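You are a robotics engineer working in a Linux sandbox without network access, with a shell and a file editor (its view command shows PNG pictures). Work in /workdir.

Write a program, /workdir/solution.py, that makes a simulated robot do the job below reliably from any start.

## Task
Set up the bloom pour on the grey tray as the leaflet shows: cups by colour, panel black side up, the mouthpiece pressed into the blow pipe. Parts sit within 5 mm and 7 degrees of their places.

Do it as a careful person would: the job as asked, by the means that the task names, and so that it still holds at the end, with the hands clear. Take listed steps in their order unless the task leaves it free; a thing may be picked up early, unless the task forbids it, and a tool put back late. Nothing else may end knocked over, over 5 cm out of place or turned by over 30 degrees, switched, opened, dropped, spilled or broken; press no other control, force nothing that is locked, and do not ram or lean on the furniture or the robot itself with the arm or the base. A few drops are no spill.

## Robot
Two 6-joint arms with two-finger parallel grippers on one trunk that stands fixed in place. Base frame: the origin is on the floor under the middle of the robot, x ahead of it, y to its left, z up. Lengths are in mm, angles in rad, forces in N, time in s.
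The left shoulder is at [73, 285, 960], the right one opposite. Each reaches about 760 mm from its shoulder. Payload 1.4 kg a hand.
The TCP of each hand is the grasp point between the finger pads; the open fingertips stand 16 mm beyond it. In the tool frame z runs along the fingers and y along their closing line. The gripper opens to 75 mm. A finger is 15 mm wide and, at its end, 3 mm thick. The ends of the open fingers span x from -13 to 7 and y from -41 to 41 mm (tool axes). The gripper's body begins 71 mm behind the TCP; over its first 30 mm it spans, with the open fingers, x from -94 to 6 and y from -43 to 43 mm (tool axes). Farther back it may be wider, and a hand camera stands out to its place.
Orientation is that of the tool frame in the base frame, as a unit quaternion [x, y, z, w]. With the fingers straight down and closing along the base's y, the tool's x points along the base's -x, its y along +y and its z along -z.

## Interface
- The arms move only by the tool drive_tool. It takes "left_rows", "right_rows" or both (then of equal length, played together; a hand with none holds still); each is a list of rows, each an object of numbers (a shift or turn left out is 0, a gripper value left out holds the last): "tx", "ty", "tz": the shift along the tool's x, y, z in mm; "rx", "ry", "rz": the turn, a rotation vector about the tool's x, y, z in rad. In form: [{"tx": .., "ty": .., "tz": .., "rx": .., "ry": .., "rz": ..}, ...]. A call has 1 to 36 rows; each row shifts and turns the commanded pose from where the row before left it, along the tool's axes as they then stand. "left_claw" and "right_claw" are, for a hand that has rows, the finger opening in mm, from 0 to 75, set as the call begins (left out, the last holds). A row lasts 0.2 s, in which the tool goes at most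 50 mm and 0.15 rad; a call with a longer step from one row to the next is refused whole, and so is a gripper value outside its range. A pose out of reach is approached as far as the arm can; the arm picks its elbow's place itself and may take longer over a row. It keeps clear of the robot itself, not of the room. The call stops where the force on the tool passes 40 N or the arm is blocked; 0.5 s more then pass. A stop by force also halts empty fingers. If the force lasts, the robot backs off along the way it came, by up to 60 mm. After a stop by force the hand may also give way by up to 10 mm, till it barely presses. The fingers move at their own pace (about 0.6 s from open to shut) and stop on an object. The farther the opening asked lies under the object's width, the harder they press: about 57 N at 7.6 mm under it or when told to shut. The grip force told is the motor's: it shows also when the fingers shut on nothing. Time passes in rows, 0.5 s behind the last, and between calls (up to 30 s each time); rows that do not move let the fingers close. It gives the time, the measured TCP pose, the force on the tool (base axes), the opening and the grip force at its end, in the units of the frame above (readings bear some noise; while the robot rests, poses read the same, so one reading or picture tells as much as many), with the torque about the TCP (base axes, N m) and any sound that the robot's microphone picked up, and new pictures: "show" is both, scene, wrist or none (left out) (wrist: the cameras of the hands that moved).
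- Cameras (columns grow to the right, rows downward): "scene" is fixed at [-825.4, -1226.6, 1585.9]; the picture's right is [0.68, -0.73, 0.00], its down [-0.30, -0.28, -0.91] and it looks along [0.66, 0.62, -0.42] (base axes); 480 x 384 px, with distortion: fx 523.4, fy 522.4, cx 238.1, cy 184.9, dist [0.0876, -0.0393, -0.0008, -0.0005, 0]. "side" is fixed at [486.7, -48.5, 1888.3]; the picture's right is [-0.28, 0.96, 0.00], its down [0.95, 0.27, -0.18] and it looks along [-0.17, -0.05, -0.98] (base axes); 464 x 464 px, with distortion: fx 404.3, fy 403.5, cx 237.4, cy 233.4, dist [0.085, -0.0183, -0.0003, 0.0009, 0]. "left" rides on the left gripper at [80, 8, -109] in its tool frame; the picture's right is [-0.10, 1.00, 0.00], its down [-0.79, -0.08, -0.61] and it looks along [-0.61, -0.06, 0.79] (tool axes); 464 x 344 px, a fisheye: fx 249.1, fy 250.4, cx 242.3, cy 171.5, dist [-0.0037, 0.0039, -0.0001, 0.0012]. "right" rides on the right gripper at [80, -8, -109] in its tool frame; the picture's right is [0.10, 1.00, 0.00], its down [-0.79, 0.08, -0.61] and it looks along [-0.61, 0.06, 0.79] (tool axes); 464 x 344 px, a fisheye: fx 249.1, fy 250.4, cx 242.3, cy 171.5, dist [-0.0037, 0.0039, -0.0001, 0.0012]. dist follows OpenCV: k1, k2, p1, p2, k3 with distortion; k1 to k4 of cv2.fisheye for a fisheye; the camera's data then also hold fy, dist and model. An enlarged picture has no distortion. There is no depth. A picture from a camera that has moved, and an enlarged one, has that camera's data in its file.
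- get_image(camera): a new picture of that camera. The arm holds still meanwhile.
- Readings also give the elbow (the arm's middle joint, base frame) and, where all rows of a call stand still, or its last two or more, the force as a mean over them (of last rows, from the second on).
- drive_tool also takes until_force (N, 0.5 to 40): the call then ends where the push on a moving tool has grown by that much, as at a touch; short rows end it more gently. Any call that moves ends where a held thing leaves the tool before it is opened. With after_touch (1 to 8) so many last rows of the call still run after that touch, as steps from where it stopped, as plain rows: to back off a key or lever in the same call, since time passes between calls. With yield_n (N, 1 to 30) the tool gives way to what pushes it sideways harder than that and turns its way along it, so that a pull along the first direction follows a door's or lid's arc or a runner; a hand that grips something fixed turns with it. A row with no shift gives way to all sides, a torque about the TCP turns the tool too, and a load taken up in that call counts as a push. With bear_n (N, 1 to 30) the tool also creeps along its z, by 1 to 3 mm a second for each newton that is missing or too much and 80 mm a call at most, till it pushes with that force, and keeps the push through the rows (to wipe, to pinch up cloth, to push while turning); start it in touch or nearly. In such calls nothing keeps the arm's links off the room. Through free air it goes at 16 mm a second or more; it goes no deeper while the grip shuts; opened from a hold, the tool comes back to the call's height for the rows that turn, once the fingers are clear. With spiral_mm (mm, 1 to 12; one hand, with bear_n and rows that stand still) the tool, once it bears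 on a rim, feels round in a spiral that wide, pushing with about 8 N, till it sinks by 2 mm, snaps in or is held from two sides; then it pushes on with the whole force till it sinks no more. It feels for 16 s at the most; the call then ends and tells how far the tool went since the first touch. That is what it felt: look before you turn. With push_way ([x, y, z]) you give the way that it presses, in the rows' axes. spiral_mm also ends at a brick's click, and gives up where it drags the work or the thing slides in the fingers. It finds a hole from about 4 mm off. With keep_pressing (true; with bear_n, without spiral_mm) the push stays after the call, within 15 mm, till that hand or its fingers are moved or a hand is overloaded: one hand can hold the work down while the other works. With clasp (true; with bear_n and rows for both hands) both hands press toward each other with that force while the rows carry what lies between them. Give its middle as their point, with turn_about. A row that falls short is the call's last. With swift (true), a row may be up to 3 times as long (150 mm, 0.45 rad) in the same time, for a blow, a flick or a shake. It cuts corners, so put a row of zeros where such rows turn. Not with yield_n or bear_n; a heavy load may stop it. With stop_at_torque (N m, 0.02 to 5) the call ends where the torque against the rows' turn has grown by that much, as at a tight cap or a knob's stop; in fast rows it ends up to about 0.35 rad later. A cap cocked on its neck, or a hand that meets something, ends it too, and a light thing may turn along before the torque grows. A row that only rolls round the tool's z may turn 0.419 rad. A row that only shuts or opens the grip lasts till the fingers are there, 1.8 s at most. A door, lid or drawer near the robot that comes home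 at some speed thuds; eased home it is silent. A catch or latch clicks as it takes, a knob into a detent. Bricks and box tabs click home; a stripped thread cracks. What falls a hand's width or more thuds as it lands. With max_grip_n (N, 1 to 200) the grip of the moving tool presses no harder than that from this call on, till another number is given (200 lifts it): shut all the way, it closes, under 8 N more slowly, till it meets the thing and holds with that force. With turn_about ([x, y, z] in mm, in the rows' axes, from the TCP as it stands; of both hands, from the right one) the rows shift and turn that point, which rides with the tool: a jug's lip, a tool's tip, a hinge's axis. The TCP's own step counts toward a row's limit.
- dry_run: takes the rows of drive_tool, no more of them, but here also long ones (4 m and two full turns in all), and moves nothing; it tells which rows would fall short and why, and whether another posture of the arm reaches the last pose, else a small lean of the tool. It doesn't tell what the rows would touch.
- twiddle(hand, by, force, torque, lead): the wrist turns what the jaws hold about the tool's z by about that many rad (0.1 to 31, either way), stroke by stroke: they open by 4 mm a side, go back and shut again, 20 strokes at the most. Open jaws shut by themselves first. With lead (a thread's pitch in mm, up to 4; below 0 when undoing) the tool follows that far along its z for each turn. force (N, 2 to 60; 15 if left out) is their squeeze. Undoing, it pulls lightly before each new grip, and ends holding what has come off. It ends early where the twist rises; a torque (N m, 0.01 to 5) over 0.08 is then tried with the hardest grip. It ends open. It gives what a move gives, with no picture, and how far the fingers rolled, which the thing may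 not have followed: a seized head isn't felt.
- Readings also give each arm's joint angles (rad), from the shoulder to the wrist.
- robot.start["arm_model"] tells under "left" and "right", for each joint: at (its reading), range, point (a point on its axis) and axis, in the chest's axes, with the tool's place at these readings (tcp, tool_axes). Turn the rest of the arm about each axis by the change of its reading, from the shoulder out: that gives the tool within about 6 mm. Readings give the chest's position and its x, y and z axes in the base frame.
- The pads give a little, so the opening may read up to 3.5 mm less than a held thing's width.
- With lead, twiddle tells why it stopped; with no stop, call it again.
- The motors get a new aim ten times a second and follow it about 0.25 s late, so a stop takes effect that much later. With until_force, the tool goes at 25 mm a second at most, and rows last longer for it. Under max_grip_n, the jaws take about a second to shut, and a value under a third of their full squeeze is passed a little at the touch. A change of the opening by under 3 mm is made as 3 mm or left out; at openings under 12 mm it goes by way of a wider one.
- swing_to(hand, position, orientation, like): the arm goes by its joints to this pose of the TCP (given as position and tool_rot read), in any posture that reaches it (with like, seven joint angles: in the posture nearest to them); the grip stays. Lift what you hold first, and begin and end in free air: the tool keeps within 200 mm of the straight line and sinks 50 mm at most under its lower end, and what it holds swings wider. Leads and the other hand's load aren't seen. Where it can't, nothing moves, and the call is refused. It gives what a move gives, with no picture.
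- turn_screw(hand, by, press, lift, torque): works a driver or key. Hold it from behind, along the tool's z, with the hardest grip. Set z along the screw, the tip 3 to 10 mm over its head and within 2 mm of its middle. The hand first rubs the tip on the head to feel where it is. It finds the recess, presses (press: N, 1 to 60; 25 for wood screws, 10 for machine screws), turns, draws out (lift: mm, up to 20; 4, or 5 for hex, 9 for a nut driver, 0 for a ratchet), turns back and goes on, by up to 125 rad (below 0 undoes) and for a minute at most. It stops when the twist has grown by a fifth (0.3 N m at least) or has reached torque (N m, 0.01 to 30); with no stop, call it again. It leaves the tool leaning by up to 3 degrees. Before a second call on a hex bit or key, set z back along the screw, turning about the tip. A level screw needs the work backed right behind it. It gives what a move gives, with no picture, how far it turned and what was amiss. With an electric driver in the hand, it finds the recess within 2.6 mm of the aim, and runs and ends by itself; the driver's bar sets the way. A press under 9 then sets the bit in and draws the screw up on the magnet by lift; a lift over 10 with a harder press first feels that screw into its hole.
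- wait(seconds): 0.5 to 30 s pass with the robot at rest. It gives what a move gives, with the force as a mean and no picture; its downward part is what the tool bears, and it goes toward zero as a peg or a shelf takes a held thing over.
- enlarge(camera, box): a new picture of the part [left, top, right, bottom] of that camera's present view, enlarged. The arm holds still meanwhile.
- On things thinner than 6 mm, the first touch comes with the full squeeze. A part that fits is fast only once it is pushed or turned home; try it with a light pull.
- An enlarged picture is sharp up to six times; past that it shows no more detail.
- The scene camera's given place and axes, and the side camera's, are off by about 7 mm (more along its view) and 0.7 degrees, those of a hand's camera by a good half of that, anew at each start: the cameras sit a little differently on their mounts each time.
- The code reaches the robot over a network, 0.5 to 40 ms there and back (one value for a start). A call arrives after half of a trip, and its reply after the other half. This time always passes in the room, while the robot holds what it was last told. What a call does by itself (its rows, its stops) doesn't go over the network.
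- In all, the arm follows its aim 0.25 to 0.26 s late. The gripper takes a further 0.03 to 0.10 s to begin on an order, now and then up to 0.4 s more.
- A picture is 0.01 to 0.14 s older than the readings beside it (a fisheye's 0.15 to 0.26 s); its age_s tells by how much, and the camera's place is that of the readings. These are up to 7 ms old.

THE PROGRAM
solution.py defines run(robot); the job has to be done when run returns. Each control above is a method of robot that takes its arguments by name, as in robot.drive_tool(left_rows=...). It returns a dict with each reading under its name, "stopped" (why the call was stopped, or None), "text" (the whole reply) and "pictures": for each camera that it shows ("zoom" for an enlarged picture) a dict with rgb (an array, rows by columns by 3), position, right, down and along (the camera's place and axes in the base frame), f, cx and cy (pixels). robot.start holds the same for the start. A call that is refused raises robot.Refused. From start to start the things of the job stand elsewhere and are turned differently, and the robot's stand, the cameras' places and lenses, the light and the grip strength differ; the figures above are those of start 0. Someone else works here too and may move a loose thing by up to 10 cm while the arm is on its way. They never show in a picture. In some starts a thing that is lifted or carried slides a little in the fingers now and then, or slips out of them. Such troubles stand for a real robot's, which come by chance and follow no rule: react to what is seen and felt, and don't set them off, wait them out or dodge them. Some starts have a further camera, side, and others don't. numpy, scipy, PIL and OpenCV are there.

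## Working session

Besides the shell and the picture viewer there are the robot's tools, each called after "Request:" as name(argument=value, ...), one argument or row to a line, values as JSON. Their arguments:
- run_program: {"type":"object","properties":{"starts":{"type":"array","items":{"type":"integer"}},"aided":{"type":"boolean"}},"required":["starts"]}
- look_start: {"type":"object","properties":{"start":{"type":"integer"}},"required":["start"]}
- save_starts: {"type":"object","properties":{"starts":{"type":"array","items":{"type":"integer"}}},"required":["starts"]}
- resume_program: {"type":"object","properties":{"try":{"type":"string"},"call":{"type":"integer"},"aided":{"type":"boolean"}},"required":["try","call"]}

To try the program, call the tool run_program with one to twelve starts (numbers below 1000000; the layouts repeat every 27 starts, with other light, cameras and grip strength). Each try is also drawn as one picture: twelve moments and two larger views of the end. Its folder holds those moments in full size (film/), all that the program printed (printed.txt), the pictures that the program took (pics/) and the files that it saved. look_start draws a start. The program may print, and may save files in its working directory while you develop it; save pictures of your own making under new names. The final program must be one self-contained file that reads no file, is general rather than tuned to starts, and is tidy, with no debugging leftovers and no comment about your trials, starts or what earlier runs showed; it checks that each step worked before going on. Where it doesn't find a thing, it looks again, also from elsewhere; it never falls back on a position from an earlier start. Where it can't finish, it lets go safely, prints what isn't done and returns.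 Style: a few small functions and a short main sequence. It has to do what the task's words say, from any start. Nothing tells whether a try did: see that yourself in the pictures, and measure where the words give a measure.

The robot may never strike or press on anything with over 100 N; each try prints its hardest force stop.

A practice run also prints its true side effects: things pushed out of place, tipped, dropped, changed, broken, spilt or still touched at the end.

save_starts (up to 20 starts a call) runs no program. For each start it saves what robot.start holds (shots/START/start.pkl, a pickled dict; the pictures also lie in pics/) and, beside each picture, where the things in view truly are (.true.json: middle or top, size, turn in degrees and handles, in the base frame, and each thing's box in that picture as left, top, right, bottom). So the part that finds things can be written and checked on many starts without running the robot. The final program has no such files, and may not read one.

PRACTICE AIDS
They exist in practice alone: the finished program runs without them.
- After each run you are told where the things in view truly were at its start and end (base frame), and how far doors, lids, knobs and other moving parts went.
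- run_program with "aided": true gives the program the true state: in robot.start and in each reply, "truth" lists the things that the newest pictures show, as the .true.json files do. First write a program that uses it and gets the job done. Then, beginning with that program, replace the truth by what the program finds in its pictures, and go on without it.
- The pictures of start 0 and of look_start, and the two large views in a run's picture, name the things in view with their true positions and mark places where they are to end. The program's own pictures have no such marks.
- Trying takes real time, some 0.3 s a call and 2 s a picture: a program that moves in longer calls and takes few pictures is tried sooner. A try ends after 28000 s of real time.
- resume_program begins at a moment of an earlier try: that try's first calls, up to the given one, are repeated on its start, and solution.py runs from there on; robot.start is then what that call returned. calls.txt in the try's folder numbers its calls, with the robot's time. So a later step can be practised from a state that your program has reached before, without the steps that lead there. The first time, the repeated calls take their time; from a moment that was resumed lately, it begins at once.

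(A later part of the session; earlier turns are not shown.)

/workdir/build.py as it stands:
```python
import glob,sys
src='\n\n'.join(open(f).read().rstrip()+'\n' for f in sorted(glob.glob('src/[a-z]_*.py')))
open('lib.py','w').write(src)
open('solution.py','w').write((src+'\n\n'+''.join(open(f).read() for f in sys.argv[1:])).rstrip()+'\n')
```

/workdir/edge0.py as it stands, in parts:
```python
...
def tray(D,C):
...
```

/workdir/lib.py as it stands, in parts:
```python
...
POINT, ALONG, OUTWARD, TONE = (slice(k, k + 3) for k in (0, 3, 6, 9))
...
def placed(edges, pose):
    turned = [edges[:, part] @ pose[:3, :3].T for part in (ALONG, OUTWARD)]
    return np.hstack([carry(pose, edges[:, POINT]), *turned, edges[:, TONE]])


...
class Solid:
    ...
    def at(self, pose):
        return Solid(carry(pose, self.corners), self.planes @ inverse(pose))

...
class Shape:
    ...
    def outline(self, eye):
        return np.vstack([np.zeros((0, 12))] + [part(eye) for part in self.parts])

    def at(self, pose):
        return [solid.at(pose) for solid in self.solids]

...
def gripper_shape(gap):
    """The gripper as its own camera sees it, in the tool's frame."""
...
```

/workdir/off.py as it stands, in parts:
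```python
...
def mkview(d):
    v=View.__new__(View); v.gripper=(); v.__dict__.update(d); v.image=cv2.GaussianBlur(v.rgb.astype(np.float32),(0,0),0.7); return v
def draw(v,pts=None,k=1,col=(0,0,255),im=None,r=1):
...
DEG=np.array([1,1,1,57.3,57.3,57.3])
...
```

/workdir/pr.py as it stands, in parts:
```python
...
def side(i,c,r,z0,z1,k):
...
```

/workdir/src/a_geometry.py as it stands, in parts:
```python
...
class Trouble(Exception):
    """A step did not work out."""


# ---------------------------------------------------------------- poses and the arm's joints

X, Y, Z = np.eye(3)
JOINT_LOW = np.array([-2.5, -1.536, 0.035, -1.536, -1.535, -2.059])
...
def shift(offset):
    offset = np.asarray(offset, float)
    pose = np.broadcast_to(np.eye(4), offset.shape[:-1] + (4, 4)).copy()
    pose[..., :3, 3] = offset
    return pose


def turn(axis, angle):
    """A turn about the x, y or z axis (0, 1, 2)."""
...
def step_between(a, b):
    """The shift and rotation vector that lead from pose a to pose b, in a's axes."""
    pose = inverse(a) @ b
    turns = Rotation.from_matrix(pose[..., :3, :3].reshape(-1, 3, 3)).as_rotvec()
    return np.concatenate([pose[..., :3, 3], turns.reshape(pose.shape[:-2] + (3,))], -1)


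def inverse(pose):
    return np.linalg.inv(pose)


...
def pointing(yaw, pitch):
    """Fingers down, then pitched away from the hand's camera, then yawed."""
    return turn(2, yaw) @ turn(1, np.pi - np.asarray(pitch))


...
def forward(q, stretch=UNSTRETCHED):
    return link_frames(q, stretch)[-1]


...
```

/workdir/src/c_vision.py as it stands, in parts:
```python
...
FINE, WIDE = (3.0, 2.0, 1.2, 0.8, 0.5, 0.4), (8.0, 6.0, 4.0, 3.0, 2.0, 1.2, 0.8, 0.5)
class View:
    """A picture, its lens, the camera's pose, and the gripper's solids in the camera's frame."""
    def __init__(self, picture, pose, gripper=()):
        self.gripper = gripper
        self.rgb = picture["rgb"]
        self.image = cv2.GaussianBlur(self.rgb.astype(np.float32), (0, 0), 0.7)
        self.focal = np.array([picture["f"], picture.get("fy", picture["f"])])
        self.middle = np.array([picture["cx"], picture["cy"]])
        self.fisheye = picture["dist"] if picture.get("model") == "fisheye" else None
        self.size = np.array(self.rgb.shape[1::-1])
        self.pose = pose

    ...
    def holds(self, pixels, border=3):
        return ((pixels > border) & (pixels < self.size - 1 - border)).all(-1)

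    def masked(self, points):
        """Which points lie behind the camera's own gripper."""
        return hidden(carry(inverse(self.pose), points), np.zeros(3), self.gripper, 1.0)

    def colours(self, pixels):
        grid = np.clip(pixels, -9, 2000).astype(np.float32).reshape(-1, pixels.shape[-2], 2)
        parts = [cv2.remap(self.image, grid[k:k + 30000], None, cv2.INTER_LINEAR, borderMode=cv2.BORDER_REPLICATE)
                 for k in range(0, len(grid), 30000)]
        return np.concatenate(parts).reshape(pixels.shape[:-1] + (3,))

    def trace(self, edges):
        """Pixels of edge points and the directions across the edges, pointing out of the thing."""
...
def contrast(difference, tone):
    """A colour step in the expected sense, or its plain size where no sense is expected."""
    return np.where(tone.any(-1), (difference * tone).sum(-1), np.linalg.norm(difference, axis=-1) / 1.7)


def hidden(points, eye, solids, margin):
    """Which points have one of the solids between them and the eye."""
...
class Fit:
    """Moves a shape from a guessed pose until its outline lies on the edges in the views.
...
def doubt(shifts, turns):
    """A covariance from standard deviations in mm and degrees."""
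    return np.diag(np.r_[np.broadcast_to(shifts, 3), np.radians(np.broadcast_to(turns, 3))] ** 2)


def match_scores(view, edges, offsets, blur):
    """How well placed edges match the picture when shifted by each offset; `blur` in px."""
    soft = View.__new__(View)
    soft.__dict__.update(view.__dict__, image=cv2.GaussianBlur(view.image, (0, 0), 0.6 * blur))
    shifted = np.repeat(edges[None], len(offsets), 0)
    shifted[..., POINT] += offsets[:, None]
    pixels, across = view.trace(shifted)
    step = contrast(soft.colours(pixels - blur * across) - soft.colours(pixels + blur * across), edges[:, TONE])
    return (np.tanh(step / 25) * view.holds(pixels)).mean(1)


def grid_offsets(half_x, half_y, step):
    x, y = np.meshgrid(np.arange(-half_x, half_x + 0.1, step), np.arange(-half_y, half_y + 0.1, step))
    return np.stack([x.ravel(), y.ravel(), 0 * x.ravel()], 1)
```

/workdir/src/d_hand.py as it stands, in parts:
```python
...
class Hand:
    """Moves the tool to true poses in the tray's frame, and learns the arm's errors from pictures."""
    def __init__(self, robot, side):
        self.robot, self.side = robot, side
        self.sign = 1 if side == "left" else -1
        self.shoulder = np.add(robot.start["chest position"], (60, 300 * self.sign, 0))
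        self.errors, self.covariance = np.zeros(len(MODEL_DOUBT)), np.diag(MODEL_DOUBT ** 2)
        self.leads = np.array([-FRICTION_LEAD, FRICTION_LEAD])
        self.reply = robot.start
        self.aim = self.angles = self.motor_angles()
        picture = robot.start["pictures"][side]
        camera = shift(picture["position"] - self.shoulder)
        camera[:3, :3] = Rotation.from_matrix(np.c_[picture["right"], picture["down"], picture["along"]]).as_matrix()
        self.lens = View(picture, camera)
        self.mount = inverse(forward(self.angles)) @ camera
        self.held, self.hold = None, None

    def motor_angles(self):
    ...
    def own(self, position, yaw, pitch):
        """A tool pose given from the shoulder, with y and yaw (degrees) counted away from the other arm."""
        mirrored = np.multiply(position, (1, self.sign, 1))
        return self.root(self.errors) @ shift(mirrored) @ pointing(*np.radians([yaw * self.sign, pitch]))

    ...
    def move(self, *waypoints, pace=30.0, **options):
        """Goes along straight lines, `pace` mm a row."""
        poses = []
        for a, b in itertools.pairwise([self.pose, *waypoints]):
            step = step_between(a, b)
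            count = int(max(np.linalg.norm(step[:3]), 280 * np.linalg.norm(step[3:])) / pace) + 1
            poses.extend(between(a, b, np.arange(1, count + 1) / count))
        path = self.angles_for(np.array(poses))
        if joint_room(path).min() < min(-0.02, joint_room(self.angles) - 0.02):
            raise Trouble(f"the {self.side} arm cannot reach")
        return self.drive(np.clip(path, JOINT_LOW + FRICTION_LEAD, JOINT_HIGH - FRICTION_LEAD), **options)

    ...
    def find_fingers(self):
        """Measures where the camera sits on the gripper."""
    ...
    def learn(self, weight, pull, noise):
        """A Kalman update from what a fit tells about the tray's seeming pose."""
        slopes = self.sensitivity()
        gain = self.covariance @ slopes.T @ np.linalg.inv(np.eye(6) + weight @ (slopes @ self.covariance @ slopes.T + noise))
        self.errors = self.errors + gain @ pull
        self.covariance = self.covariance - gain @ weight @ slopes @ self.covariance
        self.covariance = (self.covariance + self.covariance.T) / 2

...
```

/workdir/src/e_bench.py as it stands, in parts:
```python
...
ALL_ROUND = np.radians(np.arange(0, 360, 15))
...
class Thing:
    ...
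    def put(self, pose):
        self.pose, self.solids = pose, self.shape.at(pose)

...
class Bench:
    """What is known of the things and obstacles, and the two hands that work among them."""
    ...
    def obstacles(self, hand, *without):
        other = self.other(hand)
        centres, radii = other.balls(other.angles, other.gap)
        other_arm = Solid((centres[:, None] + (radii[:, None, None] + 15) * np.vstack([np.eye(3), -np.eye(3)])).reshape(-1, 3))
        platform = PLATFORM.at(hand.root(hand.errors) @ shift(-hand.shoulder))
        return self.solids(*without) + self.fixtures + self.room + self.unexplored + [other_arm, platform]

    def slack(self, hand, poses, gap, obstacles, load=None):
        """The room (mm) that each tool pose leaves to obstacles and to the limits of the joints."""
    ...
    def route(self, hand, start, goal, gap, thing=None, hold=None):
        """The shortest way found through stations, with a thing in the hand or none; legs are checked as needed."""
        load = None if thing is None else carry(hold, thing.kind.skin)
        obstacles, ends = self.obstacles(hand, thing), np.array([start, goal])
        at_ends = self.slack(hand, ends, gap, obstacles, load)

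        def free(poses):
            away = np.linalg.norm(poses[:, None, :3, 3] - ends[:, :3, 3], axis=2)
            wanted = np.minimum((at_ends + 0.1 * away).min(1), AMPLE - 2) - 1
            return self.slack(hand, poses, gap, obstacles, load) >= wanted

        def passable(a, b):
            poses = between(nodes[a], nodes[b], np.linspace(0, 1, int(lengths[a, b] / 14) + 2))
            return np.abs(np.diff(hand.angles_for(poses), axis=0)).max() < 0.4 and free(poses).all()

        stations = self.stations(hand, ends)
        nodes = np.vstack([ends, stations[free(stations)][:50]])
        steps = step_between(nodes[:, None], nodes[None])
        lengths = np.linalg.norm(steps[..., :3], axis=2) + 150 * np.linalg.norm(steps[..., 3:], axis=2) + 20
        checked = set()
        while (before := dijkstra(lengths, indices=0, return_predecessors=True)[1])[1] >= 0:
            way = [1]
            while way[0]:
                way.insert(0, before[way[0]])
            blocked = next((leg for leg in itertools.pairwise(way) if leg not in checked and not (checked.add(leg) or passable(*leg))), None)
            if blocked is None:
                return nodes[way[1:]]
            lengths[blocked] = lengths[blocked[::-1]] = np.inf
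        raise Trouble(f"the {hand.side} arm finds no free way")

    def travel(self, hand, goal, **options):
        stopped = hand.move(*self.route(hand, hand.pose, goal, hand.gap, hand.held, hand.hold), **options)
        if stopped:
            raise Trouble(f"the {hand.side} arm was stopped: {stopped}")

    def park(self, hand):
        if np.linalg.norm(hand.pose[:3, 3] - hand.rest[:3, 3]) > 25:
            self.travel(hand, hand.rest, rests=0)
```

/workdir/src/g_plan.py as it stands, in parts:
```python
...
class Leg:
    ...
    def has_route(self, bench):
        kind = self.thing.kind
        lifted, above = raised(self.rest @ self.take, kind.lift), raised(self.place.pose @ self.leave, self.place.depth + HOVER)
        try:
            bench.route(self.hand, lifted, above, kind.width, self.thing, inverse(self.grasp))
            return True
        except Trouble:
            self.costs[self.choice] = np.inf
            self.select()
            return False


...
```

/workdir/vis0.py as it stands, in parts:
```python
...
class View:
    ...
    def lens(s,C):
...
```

```bash
cd /workdir && python - <<'E'
s=open('src/c_vision.py').read()
a=s.index('def match_scores'); b=s.index('def grid_offsets')
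s=s[:a]+'''def match_scores(view, edges, offsets, blur):
    """How well placed edges match the picture when shifted by each offset, summed over the edges; `blur` in px."""
    across = blur * view.trace(edges)[1]
    pixels = view.pixels(edges[:, POINT] + offsets[:, None])
    step = contrast(view.colours(pixels - across, blur) - view.colours(pixels + across, blur), edges[:, TONE])
    return ((np.tanh(step / 25) - 0.3 * ~edges[:, TONE].any(1)) * view.holds(pixels)).sum(1)


'''+s[b:]
s=s.replace('''        self.image = cv2.GaussianBlur(self.rgb.astype(np.float32), (0, 0), 0.7)
''','''        self.images = {}
''').replace('''    def colours(self, pixels):
''','''    def colours(self, pixels, blur=1.15):
        if blur not in self.images:
            self.images[blur] = cv2.GaussianBlur(self.rgb.astype(np.float32), (0, 0), 0.6 * blur)
''').replace("cv2.remap(self.image,","cv2.remap(self.images[blur],")
open('src/c_vision.py','w').write(s)
s=open('off.py').read()
s=s.replace("v.image=cv2.GaussianBlur(v.rgb.astype(np.float32),(0,0),0.7); return v","v.images={}; return v")
open('off.py','w').write(s)
E
cat > src/f_find.py <<'E'
# ---------------------------------------------------------------- looking, and finding the tray and the parts

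def find_tray(bench, hand):
    """Finds the tray under the hand, and so gives the arm's model its first correction."""
    for position, yaw in (((220, -200, 40), -20), ((280, -260, 50), -40), ((200, -120, 50), 0)):
        hand.move(hand.own(position, yaw, 0))
        hand.find_fingers()
        view, offsets, guesses = hand.picture(), grid_offsets(140, 180, 5), []
        for turned in turn(2, np.radians(np.arange(-12, 13, 3))):
            scores = match_scores(view, placed(bench.marks.outline(view.pose[:3, 3])[::4], turned), offsets, 3)
            guesses.append((scores.max(), shift(offsets[scores.argmax()]) @ turned))
        pose = max(guesses, key=lambda guess: guess[0])[1]
        for _ in range(2):
            fit = Fit([view], bench.marks, pose, doubt(20, 5), (), WIDE)
            pose = fit.pose
        if fit.seen > 150 and fit.share > 0.55:
            weight, camera = np.linalg.inv(doubt(3, 1)), inverse(pose) @ view.pose
            for k in range(4):
                hand.learn(weight, weight @ step_between(np.eye(4), hand.camera @ inverse(camera)), doubt(8 / 2 ** k, 3 / 2 ** k))
            view.pose = hand.camera
            hand.calibrate(view, bench.marks, ())
            return
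    raise Trouble("the tray was not found")


def look(bench, hand, spreads=FINE):
    """A picture from where the hand is, its pose corrected by the marks on the tray."""
    if hand.held:
        hand.held.put(hand.pose @ hand.hold)
    view = hand.picture()
    hand.calibrate(view, bench.marks, bench.solids(), spreads)
    return view


def look_at(bench, hand, points, distance, earlier=(), *without):
    """Takes the hand to where it sees the points and the tray well, away from the places of earlier views."""
    middle = np.mean(points, 0)
    turns = np.array([pointing(yaw, pitch) for yaw in ALL_ROUND for pitch in np.radians((0, 15, 30, 45))])
    poses = np.vstack([shift(middle) @ turns @ shift(-share * distance * Z) for share in (1, 0.8)])
    poses = poses[bench.slack(hand, poses, hand.gap, bench.obstacles(hand)) > 10]
    marks, solids, costs = bench.marks.outline(900 * Z)[::12, POINT], bench.solids(*without), []
    for pose in poses:
        hand.lens.pose = pose @ hand.mount
        eye = hand.lens.pose[:3, 3]
        shown = [hand.lens.holds(hand.lens.pixels(each), 10) & ~hand.lens.masked(each) for each in (points, marks)]
        sameness = sum(np.exp(-np.linalg.norm(eye - view.pose[:3, 3]) / 90) for view in earlier)
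        effort = np.linalg.norm(step_between(hand.pose, pose) * np.repeat((1, 150), 3)) / 1500
        costs.append(3 * sameness + effort + 0.5 * (1 + pose[2, 2]) - min(0.5, shown[1].mean())
                     - 3 * (shown[0] & ~hidden(points, eye, solids, 0)).mean())
    for pose in poses[np.argsort(costs)[:5]]:
        try:
            bench.travel(hand, pose)
        except NoWay:
            continue
        return look(bench, hand, WIDE)
    raise NoWay(f"the {hand.side} arm finds no place to look from")


def patch(middle, half_x, half_y):
    return grid_offsets(half_x, half_y, min(half_x, half_y) / 2) + (*middle[:2], 20)


def explore(bench, hand):
    """Calibrates the arm over the tray, and returns views of its side of the board."""
    find_tray(bench, hand)
    tray_views, views = [], []
    for y in (50, 0, 50):
        tray_views.append(look_at(bench, hand, patch((0, y * hand.sign), 90, 90), 220, tray_views))
    for x in (-70, 70, 0):
        views.append(look_at(bench, hand, patch((x, 300 * hand.sign), 100, 110), 230, views))
    return views
E
python - <<'E'
import re
s=open('/workdir/src/a_geometry.py').read()
s=s.replace('''    """A step did not work out."""
''','''    """A step did not work out."""


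class NoWay(Trouble):
    """An arm cannot get there."""
''')
open('/workdir/src/a_geometry.py','w').write(s)
s=open('/workdir/src/e_bench.py').read()
s=s.replace('raise Trouble(f"the {hand.side} arm finds no free way")','raise NoWay(f"the {hand.side} arm finds no free way")')
open('/workdir/src/e_bench.py','w').write(s)
s=open('/workdir/src/d_hand.py').read()
s=s.replace('raise Trouble(f"the {self.side} arm cannot reach")','raise NoWay(f"the {self.side} arm cannot reach")')
s=s.replace("self.lens = View(picture, camera)\n        self.mount = inverse(forward(self.angles)) @ camera\n","self.mount = inverse(forward(self.angles)) @ camera\n        self.lens = View(picture, camera, gripper_shape(75).at(inverse(self.mount)))\n")
open('/workdir/src/d_hand.py','w').write(s)
s=open('/workdir/src/g_plan.py').read()
s=s.replace("        except Trouble:","        except NoWay:")
open('/workdir/src/g_plan.py','w').write(s)
E
cat > x/dbg.py <<'E'
import pickle, time, sys, traceback
np.set_printoptions(precision=1, suppress=True, linewidth=200)
LOG=[]; DEG=np.array([1,1,1,57.3,57.3,57.3]); T0=time.time()
def P(x,y,z,yaw=0,pitch=0): return shift((x,y,z))@pointing(np.radians(yaw),np.radians(pitch))
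_picture=Hand.picture
def picture(self,around=None):
    v=_picture(self,around); f=sys._getframe(1); names=[]
    while f and len(names)<3: names.append(f.f_code.co_name); f=f.f_back
    LOG.append(dict(tag='<'.join(names),side=self.side,v=v,tool=self.pose,angles=self.angles,gap=self.gap,mount=self.mount,held=str(self.held),hold=self.hold,t=self.reply['time_s'],
        things=[(t.kind.name,t.paint,t.pose) for t in BENCH[0].things] if BENCH else []))
    return v
Hand.picture=picture
BENCH=[]
_init=Bench.__init__
def init(self,*a): _init(self,*a); BENCH.append(self)
Bench.__init__=init
_cal=Hand.calibrate
def calibrate(self,view,*a):
    f=_cal(self,view,*a); dbg(f'  #{len(LOG)-1} cal {self.side[0]} {f.seen} {f.share:.2f}',f.step*DEG); return f
Hand.calibrate=calibrate
DBG=open('dbg.txt','w')
def dbg(*a): print(*a,file=DBG,flush=True)
def dump():
    for l in LOG: l['view']={k:x for k,x in l.pop('v').__dict__.items() if k not in('images','gripper')}
    pickle.dump((LOG,[(h.errors,h.leads) for h in BENCH[0].hands]),open('log.pkl','wb'))
E
cat > x/s1.py <<'E'
def run(robot):
    bench=Bench([Hand(robot,s) for s in ('left','right')])
    try:
        for h in bench.hands[::-1]: h.move(h.rest,rests=0)
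        for h in bench.hands:
            explore(bench,h); bench.park(h)
        print(round(time.time()-T0),h.reply['time_s'])
    except Exception: traceback.print_exc()
    finally: dump()
E
python build.py x/dbg.py x/s1.py && python -c "import solution" && rm -f dbg.txt
```

```text
(no output)
```

Request:
run_program(
  starts=[0,4,6,15],
)

```text
start 0: the program ran to its end; ended at 29 s after 19 calls; force stops 0; side effects: none; picture: runs/012_start0/film.png
truly, at the start (base frame, mm): stand pot middle [472.0, 236.0, 759.0], turned -101.0 degrees; stand pot middle [442.0, 362.0, 759.0], turned 180.0 degrees; primed oval panel middle [267.0, 302.0, 787.0], turned -90.0 degrees; mixing stick middle [483.0, -195.0, 794.0], turned 0.0 degrees; lidded black paint cup middle [292.0, -308.0, 754.0], turned -90.0 degrees; lidded white paint cup middle [220.0, -404.0, 754.0], turned -76.0 degrees; stand pot middle [387.0, -300.0, 759.0], turned -80.0 degrees; lidded pink paint cup middle [217.0, -308.0, 754.0], turned -90.0 degrees; mixing stick middle [483.0, -318.0, 794.0], turned 0.0 degrees; mixing stick middle [483.0, -236.0, 794.0], turned 0.0 degrees; lidded yellow paint cup middle [217.0, -228.0, 754.0], turned -90.0 degrees; mixing stick middle [483.0, -359.0, 794.0], turned 0.0 degrees; lidded purple paint cup middle [292.0, -228.0, 754.0], turned -90.0 degrees; activator bottle middle [326.0, -403.0, 771.0], turned -24.0 degrees; short blow pipe middle [377.0, -395.0, 802.0], turned 180.0 degrees; mixing stick middle [483.0, -277.0, 794.0], turned 0.0 degrees
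truly, at the end (base frame, mm): stand pot middle [472.0, 236.0, 759.0], turned -101.0 degrees; stand pot middle [442.0, 362.0, 759.0], turned 180.0 degrees; primed oval panel middle [267.0, 302.0, 787.0], turned -90.0 degrees; mixing stick middle [483.0, -195.0, 794.0], turned 0.0 degrees; lidded black paint cup middle [292.0, -308.0, 754.0], turned -90.0 degrees; lidded white paint cup middle [220.0, -404.0, 754.0], turned -76.0 degrees; stand pot middle [387.0, -300.0, 759.0], turned -80.0 degrees; lidded pink paint cup middle [217.0, -308.0, 754.0], turned -90.0 degrees; mixing stick middle [483.0, -318.0, 794.0], turned 0.0 degrees; mixing stick middle [483.0, -236.0, 794.0], turned 0.0 degrees; lidded yellow paint cup middle [217.0, -228.0, 754.0], turned -90.0 degrees; mixing stick middle [483.0, -359.0, 794.0], turned 0.0 degrees; lidded purple paint cup middle [292.0, -228.0, 754.0], turned -90.0 degrees; activator bottle middle [326.0, -403.0, 771.0], turned -24.0 degrees; short blow pipe middle [377.0, -395.0, 802.0], turned 180.0 degrees; mixing stick middle [483.0, -277.0, 794.0], turned 0.0 degrees
Traceback (most recent call last):
  File "solution.py", line 1185, in run
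    explore(bench,h); bench.park(h)
                      ~~~~~~~~~~^^^
  File "solution.py", line 973, in park
    self.travel(hand, hand.rest, rests=0)
    ~~~~~~~~~~~^^^^^^^^^^^^^^^^^^^^^^^^^^
  File "solution.py", line 967, in travel
    stopped = hand.move(*self.route(hand, hand.pose, goal, hand.gap, hand.held, hand.hold), **options)
  File "solution.py", line 672, in move
    return self.drive(np.clip(path, JOINT_LOW + FRICTION_LEAD, JOINT_HIGH - FRICTION_LEAD), **options)
           ~~~~~~~~~~^^^^^^^^^^^^^^^^^^^^^^^^^^^^^^^^^^^^^^^^^^^^^^^^^^^^^^^^^^^^^^^^^^^^^^^^^^^^^^^^^
  File "solution.py", line 631, in drive
    return self.play(aims + aims[-1:] * rests, **options)
           ~~~~~~~~~^^^^^^^^^^^^^^^^^^^^^^^^^^^^^^^^^^^^^
  File "solution.py", line 640, in play
    self.reply = self.robot.drive_tool(**{f"{self.side}_rows": rows}, **options)
                 ~~~~~~~~~~~~~~~~~~~~~^^^^^^^^^^^^^^^^^^^^^^^^^^^^^^^^^^^^^^^^^^
Refused: row 1 steps farther than a row can; nothing moved

start 4: the program ran to its end; ended at 61 s after 36 calls; force stops 0; side effects: none; picture: runs/012_start4/film.png
truly, at the start (base frame, mm): stand pot middle [542.0, 387.0, 759.0], turned -130.0 degrees; stand pot middle [542.0, 512.0, 759.0], turned 180.0 degrees; primed oval panel middle [367.0, 452.0, 787.0], turned -90.0 degrees; mixing stick middle [583.0, -45.0, 794.0], turned 0.0 degrees; lidded black paint cup middle [392.0, -158.0, 754.0], turned -90.0 degrees; lidded white paint cup middle [295.0, -242.0, 754.0], turned 81.0 degrees; stand pot middle [487.0, -150.0, 759.0], turned -80.0 degrees; lidded pink paint cup middle [317.0, -158.0, 754.0], turned -90.0 degrees; mixing stick middle [583.0, -168.0, 794.0], turned 0.0 degrees; mixing stick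 middle [583.0, -86.0, 794.0], turned 0.0 degrees; lidded yellow paint cup middle [317.0, -78.0, 754.0], turned -90.0 degrees; mixing stick middle [583.0, -209.0, 794.0], turned 0.0 degrees; lidded purple paint cup middle [392.0, -78.0, 754.0], turned -90.0 degrees; activator bottle middle [521.0, -65.0, 771.0], turned 91.0 degrees; short blow pipe middle [477.0, -245.0, 802.0], turned 180.0 degrees; mixing stick middle [583.0, -127.0, 794.0], turned 0.0 degrees
truly, at the end (base frame, mm): stand pot middle [542.0, 387.0, 759.0], turned -130.0 degrees; stand pot middle [542.0, 512.0, 759.0], turned 180.0 degrees; primed oval panel middle [367.0, 452.0, 787.0], turned -90.0 degrees; mixing stick middle [583.0, -45.0, 794.0], turned 0.0 degrees; lidded black paint cup middle [392.0, -158.0, 754.0], turned -90.0 degrees; lidded white paint cup middle [295.0, -242.0, 754.0], turned 81.0 degrees; stand pot middle [487.0, -150.0, 759.0], turned -80.0 degrees; lidded pink paint cup middle [317.0, -158.0, 754.0], turned -90.0 degrees; mixing stick middle [583.0, -168.0, 794.0], turned 0.0 degrees; mixing stick middle [583.0, -86.0, 794.0], turned 0.0 degrees; lidded yellow paint cup middle [317.0, -78.0, 754.0], turned -90.0 degrees; mixing stick middle [583.0, -209.0, 794.0], turned 0.0 degrees; lidded purple paint cup middle [392.0, -78.0, 754.0], turned -90.0 degrees; activator bottle middle [521.0, -65.0, 771.0], turned 91.0 degrees; short blow pipe middle [477.0, -245.0, 802.0], turned 180.0 degrees; mixing stick middle [583.0, -127.0, 794.0], turned 0.0 degrees
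64 61.2

start 6: the program ran to its end; ended at 64 s after 36 calls; force stops 0; side effects: none; picture: runs/012_start6/film.png
truly, at the start (base frame, mm): stand pot middle [542.0, 337.0, 759.0], turned -130.0 degrees; stand pot middle [522.0, 477.0, 759.0], turned 73.0 degrees; primed oval panel middle [367.0, 402.0, 787.0], turned -90.0 degrees; mixing stick middle [583.0, -95.0, 794.0], turned 0.0 degrees; lidded black paint cup middle [392.0, -208.0, 754.0], turned -90.0 degrees; lidded white paint cup middle [293.0, -272.0, 754.0], turned 92.0 degrees; stand pot middle [485.0, -179.0, 759.0], turned -11.0 degrees; lidded pink paint cup middle [305.0, -200.0, 754.0], turned -17.0 degrees; mixing stick middle [583.0, -218.0, 794.0], turned 0.0 degrees; mixing stick middle [583.0, -136.0, 794.0], turned 0.0 degrees; lidded yellow paint cup middle [317.0, -128.0, 754.0], turned -90.0 degrees; mixing stick middle [583.0, -259.0, 794.0], turned 0.0 degrees; lidded purple paint cup middle [392.0, -128.0, 754.0], turned -90.0 degrees; activator bottle middle [422.0, -288.0, 771.0], turned 22.0 degrees; short blow pipe middle [477.0, -295.0, 802.0], turned 180.0 degrees; mixing stick middle [583.0, -177.0, 794.0], turned 0.0 degrees
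truly, at the end (base frame, mm): stand pot middle [542.0, 337.0, 759.0], turned -130.0 degrees; stand pot middle [522.0, 477.0, 759.0], turned 73.0 degrees; primed oval panel middle [367.0, 402.0, 787.0], turned -90.0 degrees; mixing stick middle [583.0, -95.0, 794.0], turned 0.0 degrees; lidded black paint cup middle [392.0, -208.0, 754.0], turned -90.0 degrees; lidded white paint cup middle [293.0, -272.0, 754.0], turned 92.0 degrees; stand pot middle [485.0, -179.0, 759.0], turned -11.0 degrees; lidded pink paint cup middle [305.0, -200.0, 754.0], turned -17.0 degrees; mixing stick middle [583.0, -218.0, 794.0], turned 0.0 degrees; mixing stick middle [583.0, -136.0, 794.0], turned 0.0 degrees; lidded yellow paint cup middle [317.0, -128.0, 754.0], turned -90.0 degrees; mixing stick middle [583.0, -259.0, 794.0], turned 0.0 degrees; lidded purple paint cup middle [392.0, -128.0, 754.0], turned -90.0 degrees; activator bottle middle [422.0, -288.0, 771.0], turned 22.0 degrees; short blow pipe middle [477.0, -295.0, 802.0], turned 180.0 degrees; mixing stick middle [583.0, -177.0, 794.0], turned 0.0 degrees
65 63.6

start 15: the program ran to its end; ended at 59 s after 36 calls; force stops 0; side effects: none; picture: runs/012_start15/film.png
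truly, at the start (base frame, mm): stand pot middle [492.0, 237.0, 759.0], turned -130.0 degrees; stand pot middle [492.0, 362.0, 759.0], turned 180.0 degrees; primed oval panel middle [317.0, 302.0, 787.0], turned -90.0 degrees; mixing stick middle [533.0, -195.0, 794.0], turned 0.0 degrees; lidded black paint cup middle [342.0, -308.0, 754.0], turned -90.0 degrees; lidded white paint cup middle [267.0, -388.0, 754.0], turned -90.0 degrees; stand pot middle [437.0, -300.0, 759.0], turned -80.0 degrees; lidded pink paint cup middle [255.0, -299.0, 754.0], turned 110.0 degrees; mixing stick middle [533.0, -318.0, 794.0], turned 0.0 degrees; mixing stick middle [533.0, -236.0, 794.0], turned 0.0 degrees; lidded yellow paint cup middle [249.0, -220.0, 754.0], turned 67.0 degrees; mixing stick middle [533.0, -359.0, 794.0], turned 0.0 degrees; lidded purple paint cup middle [342.0, -228.0, 754.0], turned -90.0 degrees; activator bottle middle [364.0, -386.0, 771.0], turned 24.0 degrees; short blow pipe middle [427.0, -395.0, 802.0], turned 180.0 degrees; mixing stick middle [533.0, -277.0, 794.0], turned 0.0 degrees
truly, at the end (base frame, mm): stand pot middle [492.0, 237.0, 759.0], turned -130.0 degrees; stand pot middle [492.0, 362.0, 759.0], turned 180.0 degrees; primed oval panel middle [317.0, 302.0, 787.0], turned -90.0 degrees; mixing stick middle [533.0, -195.0, 794.0], turned 0.0 degrees; lidded black paint cup middle [342.0, -308.0, 754.0], turned -90.0 degrees; lidded white paint cup middle [267.0, -388.0, 754.0], turned -90.0 degrees; stand pot middle [437.0, -300.0, 759.0], turned -80.0 degrees; lidded pink paint cup middle [255.0, -299.0, 754.0], turned 110.0 degrees; mixing stick middle [533.0, -318.0, 794.0], turned 0.0 degrees; mixing stick middle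 [533.0, -236.0, 794.0], turned 0.0 degrees; lidded yellow paint cup middle [249.0, -220.0, 754.0], turned 67.0 degrees; mixing stick middle [533.0, -359.0, 794.0], turned 0.0 degrees; lidded purple paint cup middle [342.0, -228.0, 754.0], turned -90.0 degrees; activator bottle middle [364.0, -386.0, 771.0], turned 24.0 degrees; short blow pipe middle [427.0, -395.0, 802.0], turned 180.0 degrees; mixing stick middle [533.0, -277.0, 794.0], turned 0.0 degrees
64 59.1
```

```bash
cd /workdir && ls && wc -l src/*.py x/*.py *.py && cat build.py && cat src/a_geometry.py
```

```text
an1.py
an2.py
an3.py
an4.py
an5.py
an6.py
an7.py
an8.py
an9.py
ba.pkl
ba.py
build.py
edge0.py
exp_base.py
fg.py
fg2.py
fg3.py
kin.py
lay.py
lf.py
lib.py
mont.py
ob.py
ob2.py
ob3.py
off.py
pics
pl.py
pl2.py
pl3.py
pl4.py
pl5.py
pl6.py
poses.pkl
pr.py
rim.py
runs
sh.py
shots
solution.py
src
start0
v
vis0.py
x
   141 src/a_geometry.py
   240 src/b_shapes.py
   159 src/c_vision.py
   203 src/d_hand.py
   229 src/e_bench.py
    71 src/f_find.py
   104 src/g_plan.py
    23 x/common.py
    25 x/dbg.py
    39 x/e1.py
    54 x/e2.py
     9 x/s1.py
    17 an1.py
    16 an2.py
    32 an3.py
    13 an4.py
    21 an5.py
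    38 an6.py
    27 an7.py
    20 an8.py
    13 an9.py
    37 ba.py
     4 build.py
    88 edge0.py
    30 exp_base.py
     9 fg.py
    12 fg2.py
    47 fg3.py
    36 kin.py
    27 lay.py
    16 lf.py
  1152 lib.py
    16 mont.py
    18 ob.py
    17 ob2.py
    16 ob3.py
    18 off.py
    49 pl.py
    21 pl2.py
    28 pl3.py
    17 pl4.py
    13 pl5.py
    23 pl6.py
    15 pr.py
    21 rim.py
    10 sh.py
  1188 solution.py
    44 vis0.py
  4466 total
import glob,sys
src='\n\n'.join(open(f).read().rstrip()+'\n' for f in sorted(glob.glob('src/[a-z]_*.py')))
open('lib.py','w').write(src)
open('solution.py','w').write((src+'\n\n'+''.join(open(f).read() for f in sys.argv[1:])).rstrip()+'\n')
"""Sets up the bloom pour on the grey tray, in the order of the leaflet.

All places are in the tray's frame: origin on the board under the tray's middle, x towards
the row of rings, z up; lengths in mm. The hands' cameras find the tray and the parts by
fitting their outlines to the pictures, and every picture also corrects the arm's model.
"""
import itertools
from dataclasses import dataclass

import cv2
import numpy as np
from scipy.optimize import linear_sum_assignment
from scipy.sparse.csgraph import dijkstra
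from scipy.spatial import ConvexHull
from scipy.spatial.transform import Rotation


class Trouble(Exception):
    """A step did not work out."""


class NoWay(Trouble):
    """An arm cannot get there."""


# ---------------------------------------------------------------- poses and the arm's joints

X, Y, Z = np.eye(3)
JOINT_LOW = np.array([-2.5, -1.536, 0.035, -1.536, -1.535, -2.059])
JOINT_HIGH = np.array([2.5, 2.059, 3.054, 1.536, 1.535, 2.059])
SHOULDER, UPPER_ARM, FOREARM, WRIST, HAND = 20.0, 264.0, (-60.0, 0.0, 245.0), 74.0, (44.0, 0.0, 166.3)
UNSTRETCHED = np.zeros(2)


def shift(offset):
    offset = np.asarray(offset, float)
    pose = np.broadcast_to(np.eye(4), offset.shape[:-1] + (4, 4)).copy()
    pose[..., :3, 3] = offset
    return pose


def turn(axis, angle):
    """A turn about the x, y or z axis (0, 1, 2)."""
    pose = shift(np.zeros(np.shape(angle) + (3,)))
    i, j = (axis + 1) % 3, (axis + 2) % 3
    pose[..., i, i] = pose[..., j, j] = np.cos(angle)
    pose[..., j, i], pose[..., i, j] = np.sin(angle), -np.sin(angle)
    return pose


def moved_by(step):
    """The pose of a shift followed by a rotation vector."""
    step = np.asarray(step, float)
    pose = shift(step[..., :3])
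    turns = Rotation.from_rotvec(step[..., 3:].reshape(-1, 3)).as_matrix()
    pose[..., :3, :3] = turns.reshape(step.shape[:-1] + (3, 3))
    return pose


def step_between(a, b):
    """The shift and rotation vector that lead from pose a to pose b, in a's axes."""
    pose = inverse(a) @ b
    turns = Rotation.from_matrix(pose[..., :3, :3].reshape(-1, 3, 3)).as_rotvec()
    return np.concatenate([pose[..., :3, 3], turns.reshape(pose.shape[:-2] + (3,))], -1)


def inverse(pose):
    return np.linalg.inv(pose)


def carry(pose, points):
    return np.asarray(points, float) @ np.swapaxes(pose[..., :3, :3], -1, -2) + pose[..., None, :3, 3]


def between(a, b, shares):
    """Poses along the straight way from a to b."""
    return a @ moved_by(np.multiply.outer(shares, step_between(a, b)))


def raised(pose, height):
    return shift(height * Z) @ pose


def unit(v):
    return v / (np.linalg.norm(v, axis=-1, keepdims=True) + 1e-12)


def heading(pose):
    return np.arctan2(pose[1, 0], pose[0, 0])


def lean(pose):
    return np.arccos(np.clip(pose[2, 2], -1, 1))


def upright(pose):
    return shift(pose[:3, 3]) @ turn(2, heading(pose))


def pointing(yaw, pitch):
    """Fingers down, then pitched away from the hand's camera, then yawed."""
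    return turn(2, yaw) @ turn(1, np.pi - np.asarray(pitch))


def link_frames(q, stretch=UNSTRETCHED):
    """Forearm, wrist link and tool in the arm's own frame; `stretch` lengthens the two long links."""
    upper = turn(2, q[..., 0]) @ shift(SHOULDER * X) @ turn(1, q[..., 1])
    fore = upper @ shift((UPPER_ARM + stretch[..., :1]) * Z) @ turn(1, q[..., 2])
    wrist = fore @ shift(FOREARM + stretch[..., 1:] * Z) @ turn(1, q[..., 3])
    tool = wrist @ shift(WRIST * Z) @ turn(0, q[..., 4]) @ turn(2, q[..., 5]) @ shift(HAND)
    return fore, wrist, tool


def forward(q, stretch=UNSTRETCHED):
    return link_frames(q, stretch)[-1]


def backward(tool, stretch=UNSTRETCHED):
    """The joint angles for a tool pose in the arm's own frame; out of reach, the arm is straight."""
    centre = (tool @ shift(-np.array(HAND)))[..., :3, 3]
    swing = np.arctan2(centre[..., 1], centre[..., 0])
    flat = turn(2, -swing) @ tool
    pitch = np.arctan2(flat[..., 0, 2], flat[..., 2, 2]) % (2 * np.pi)
    side = -np.arcsin(np.clip(flat[..., 1, 2], -1, 1))
    out = np.hypot(centre[..., 0], centre[..., 1]) - SHOULDER - WRIST * np.sin(pitch)
    up = centre[..., 2] - WRIST * np.cos(pitch)
    upper, length = UPPER_ARM + stretch[0], FOREARM[2] + stretch[1]
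    fore = np.hypot(FOREARM[0], length)
    bend = np.arccos(np.clip((out ** 2 + up ** 2 - upper ** 2 - fore ** 2) / (2 * upper * fore), -1, 1))
    shoulder = np.arctan2(out, up) - np.arctan2(fore * np.sin(bend), upper + fore * np.cos(bend))
    elbow = bend + np.arctan2(-FOREARM[0], length)
    rest = turn(0, -side) @ turn(1, -pitch) @ flat
    roll = np.arctan2(rest[..., 1, 0], rest[..., 0, 0])
    return np.stack([swing, shoulder, elbow, pitch - shoulder - elbow, side, roll], -1)


def joint_room(q):
    """How far (rad) the joints are from their limits and from a straight elbow."""
    return np.minimum(np.minimum(q - JOINT_LOW, JOINT_HIGH - q).min(-1), (q[..., 2] - 0.42) / 2)
```

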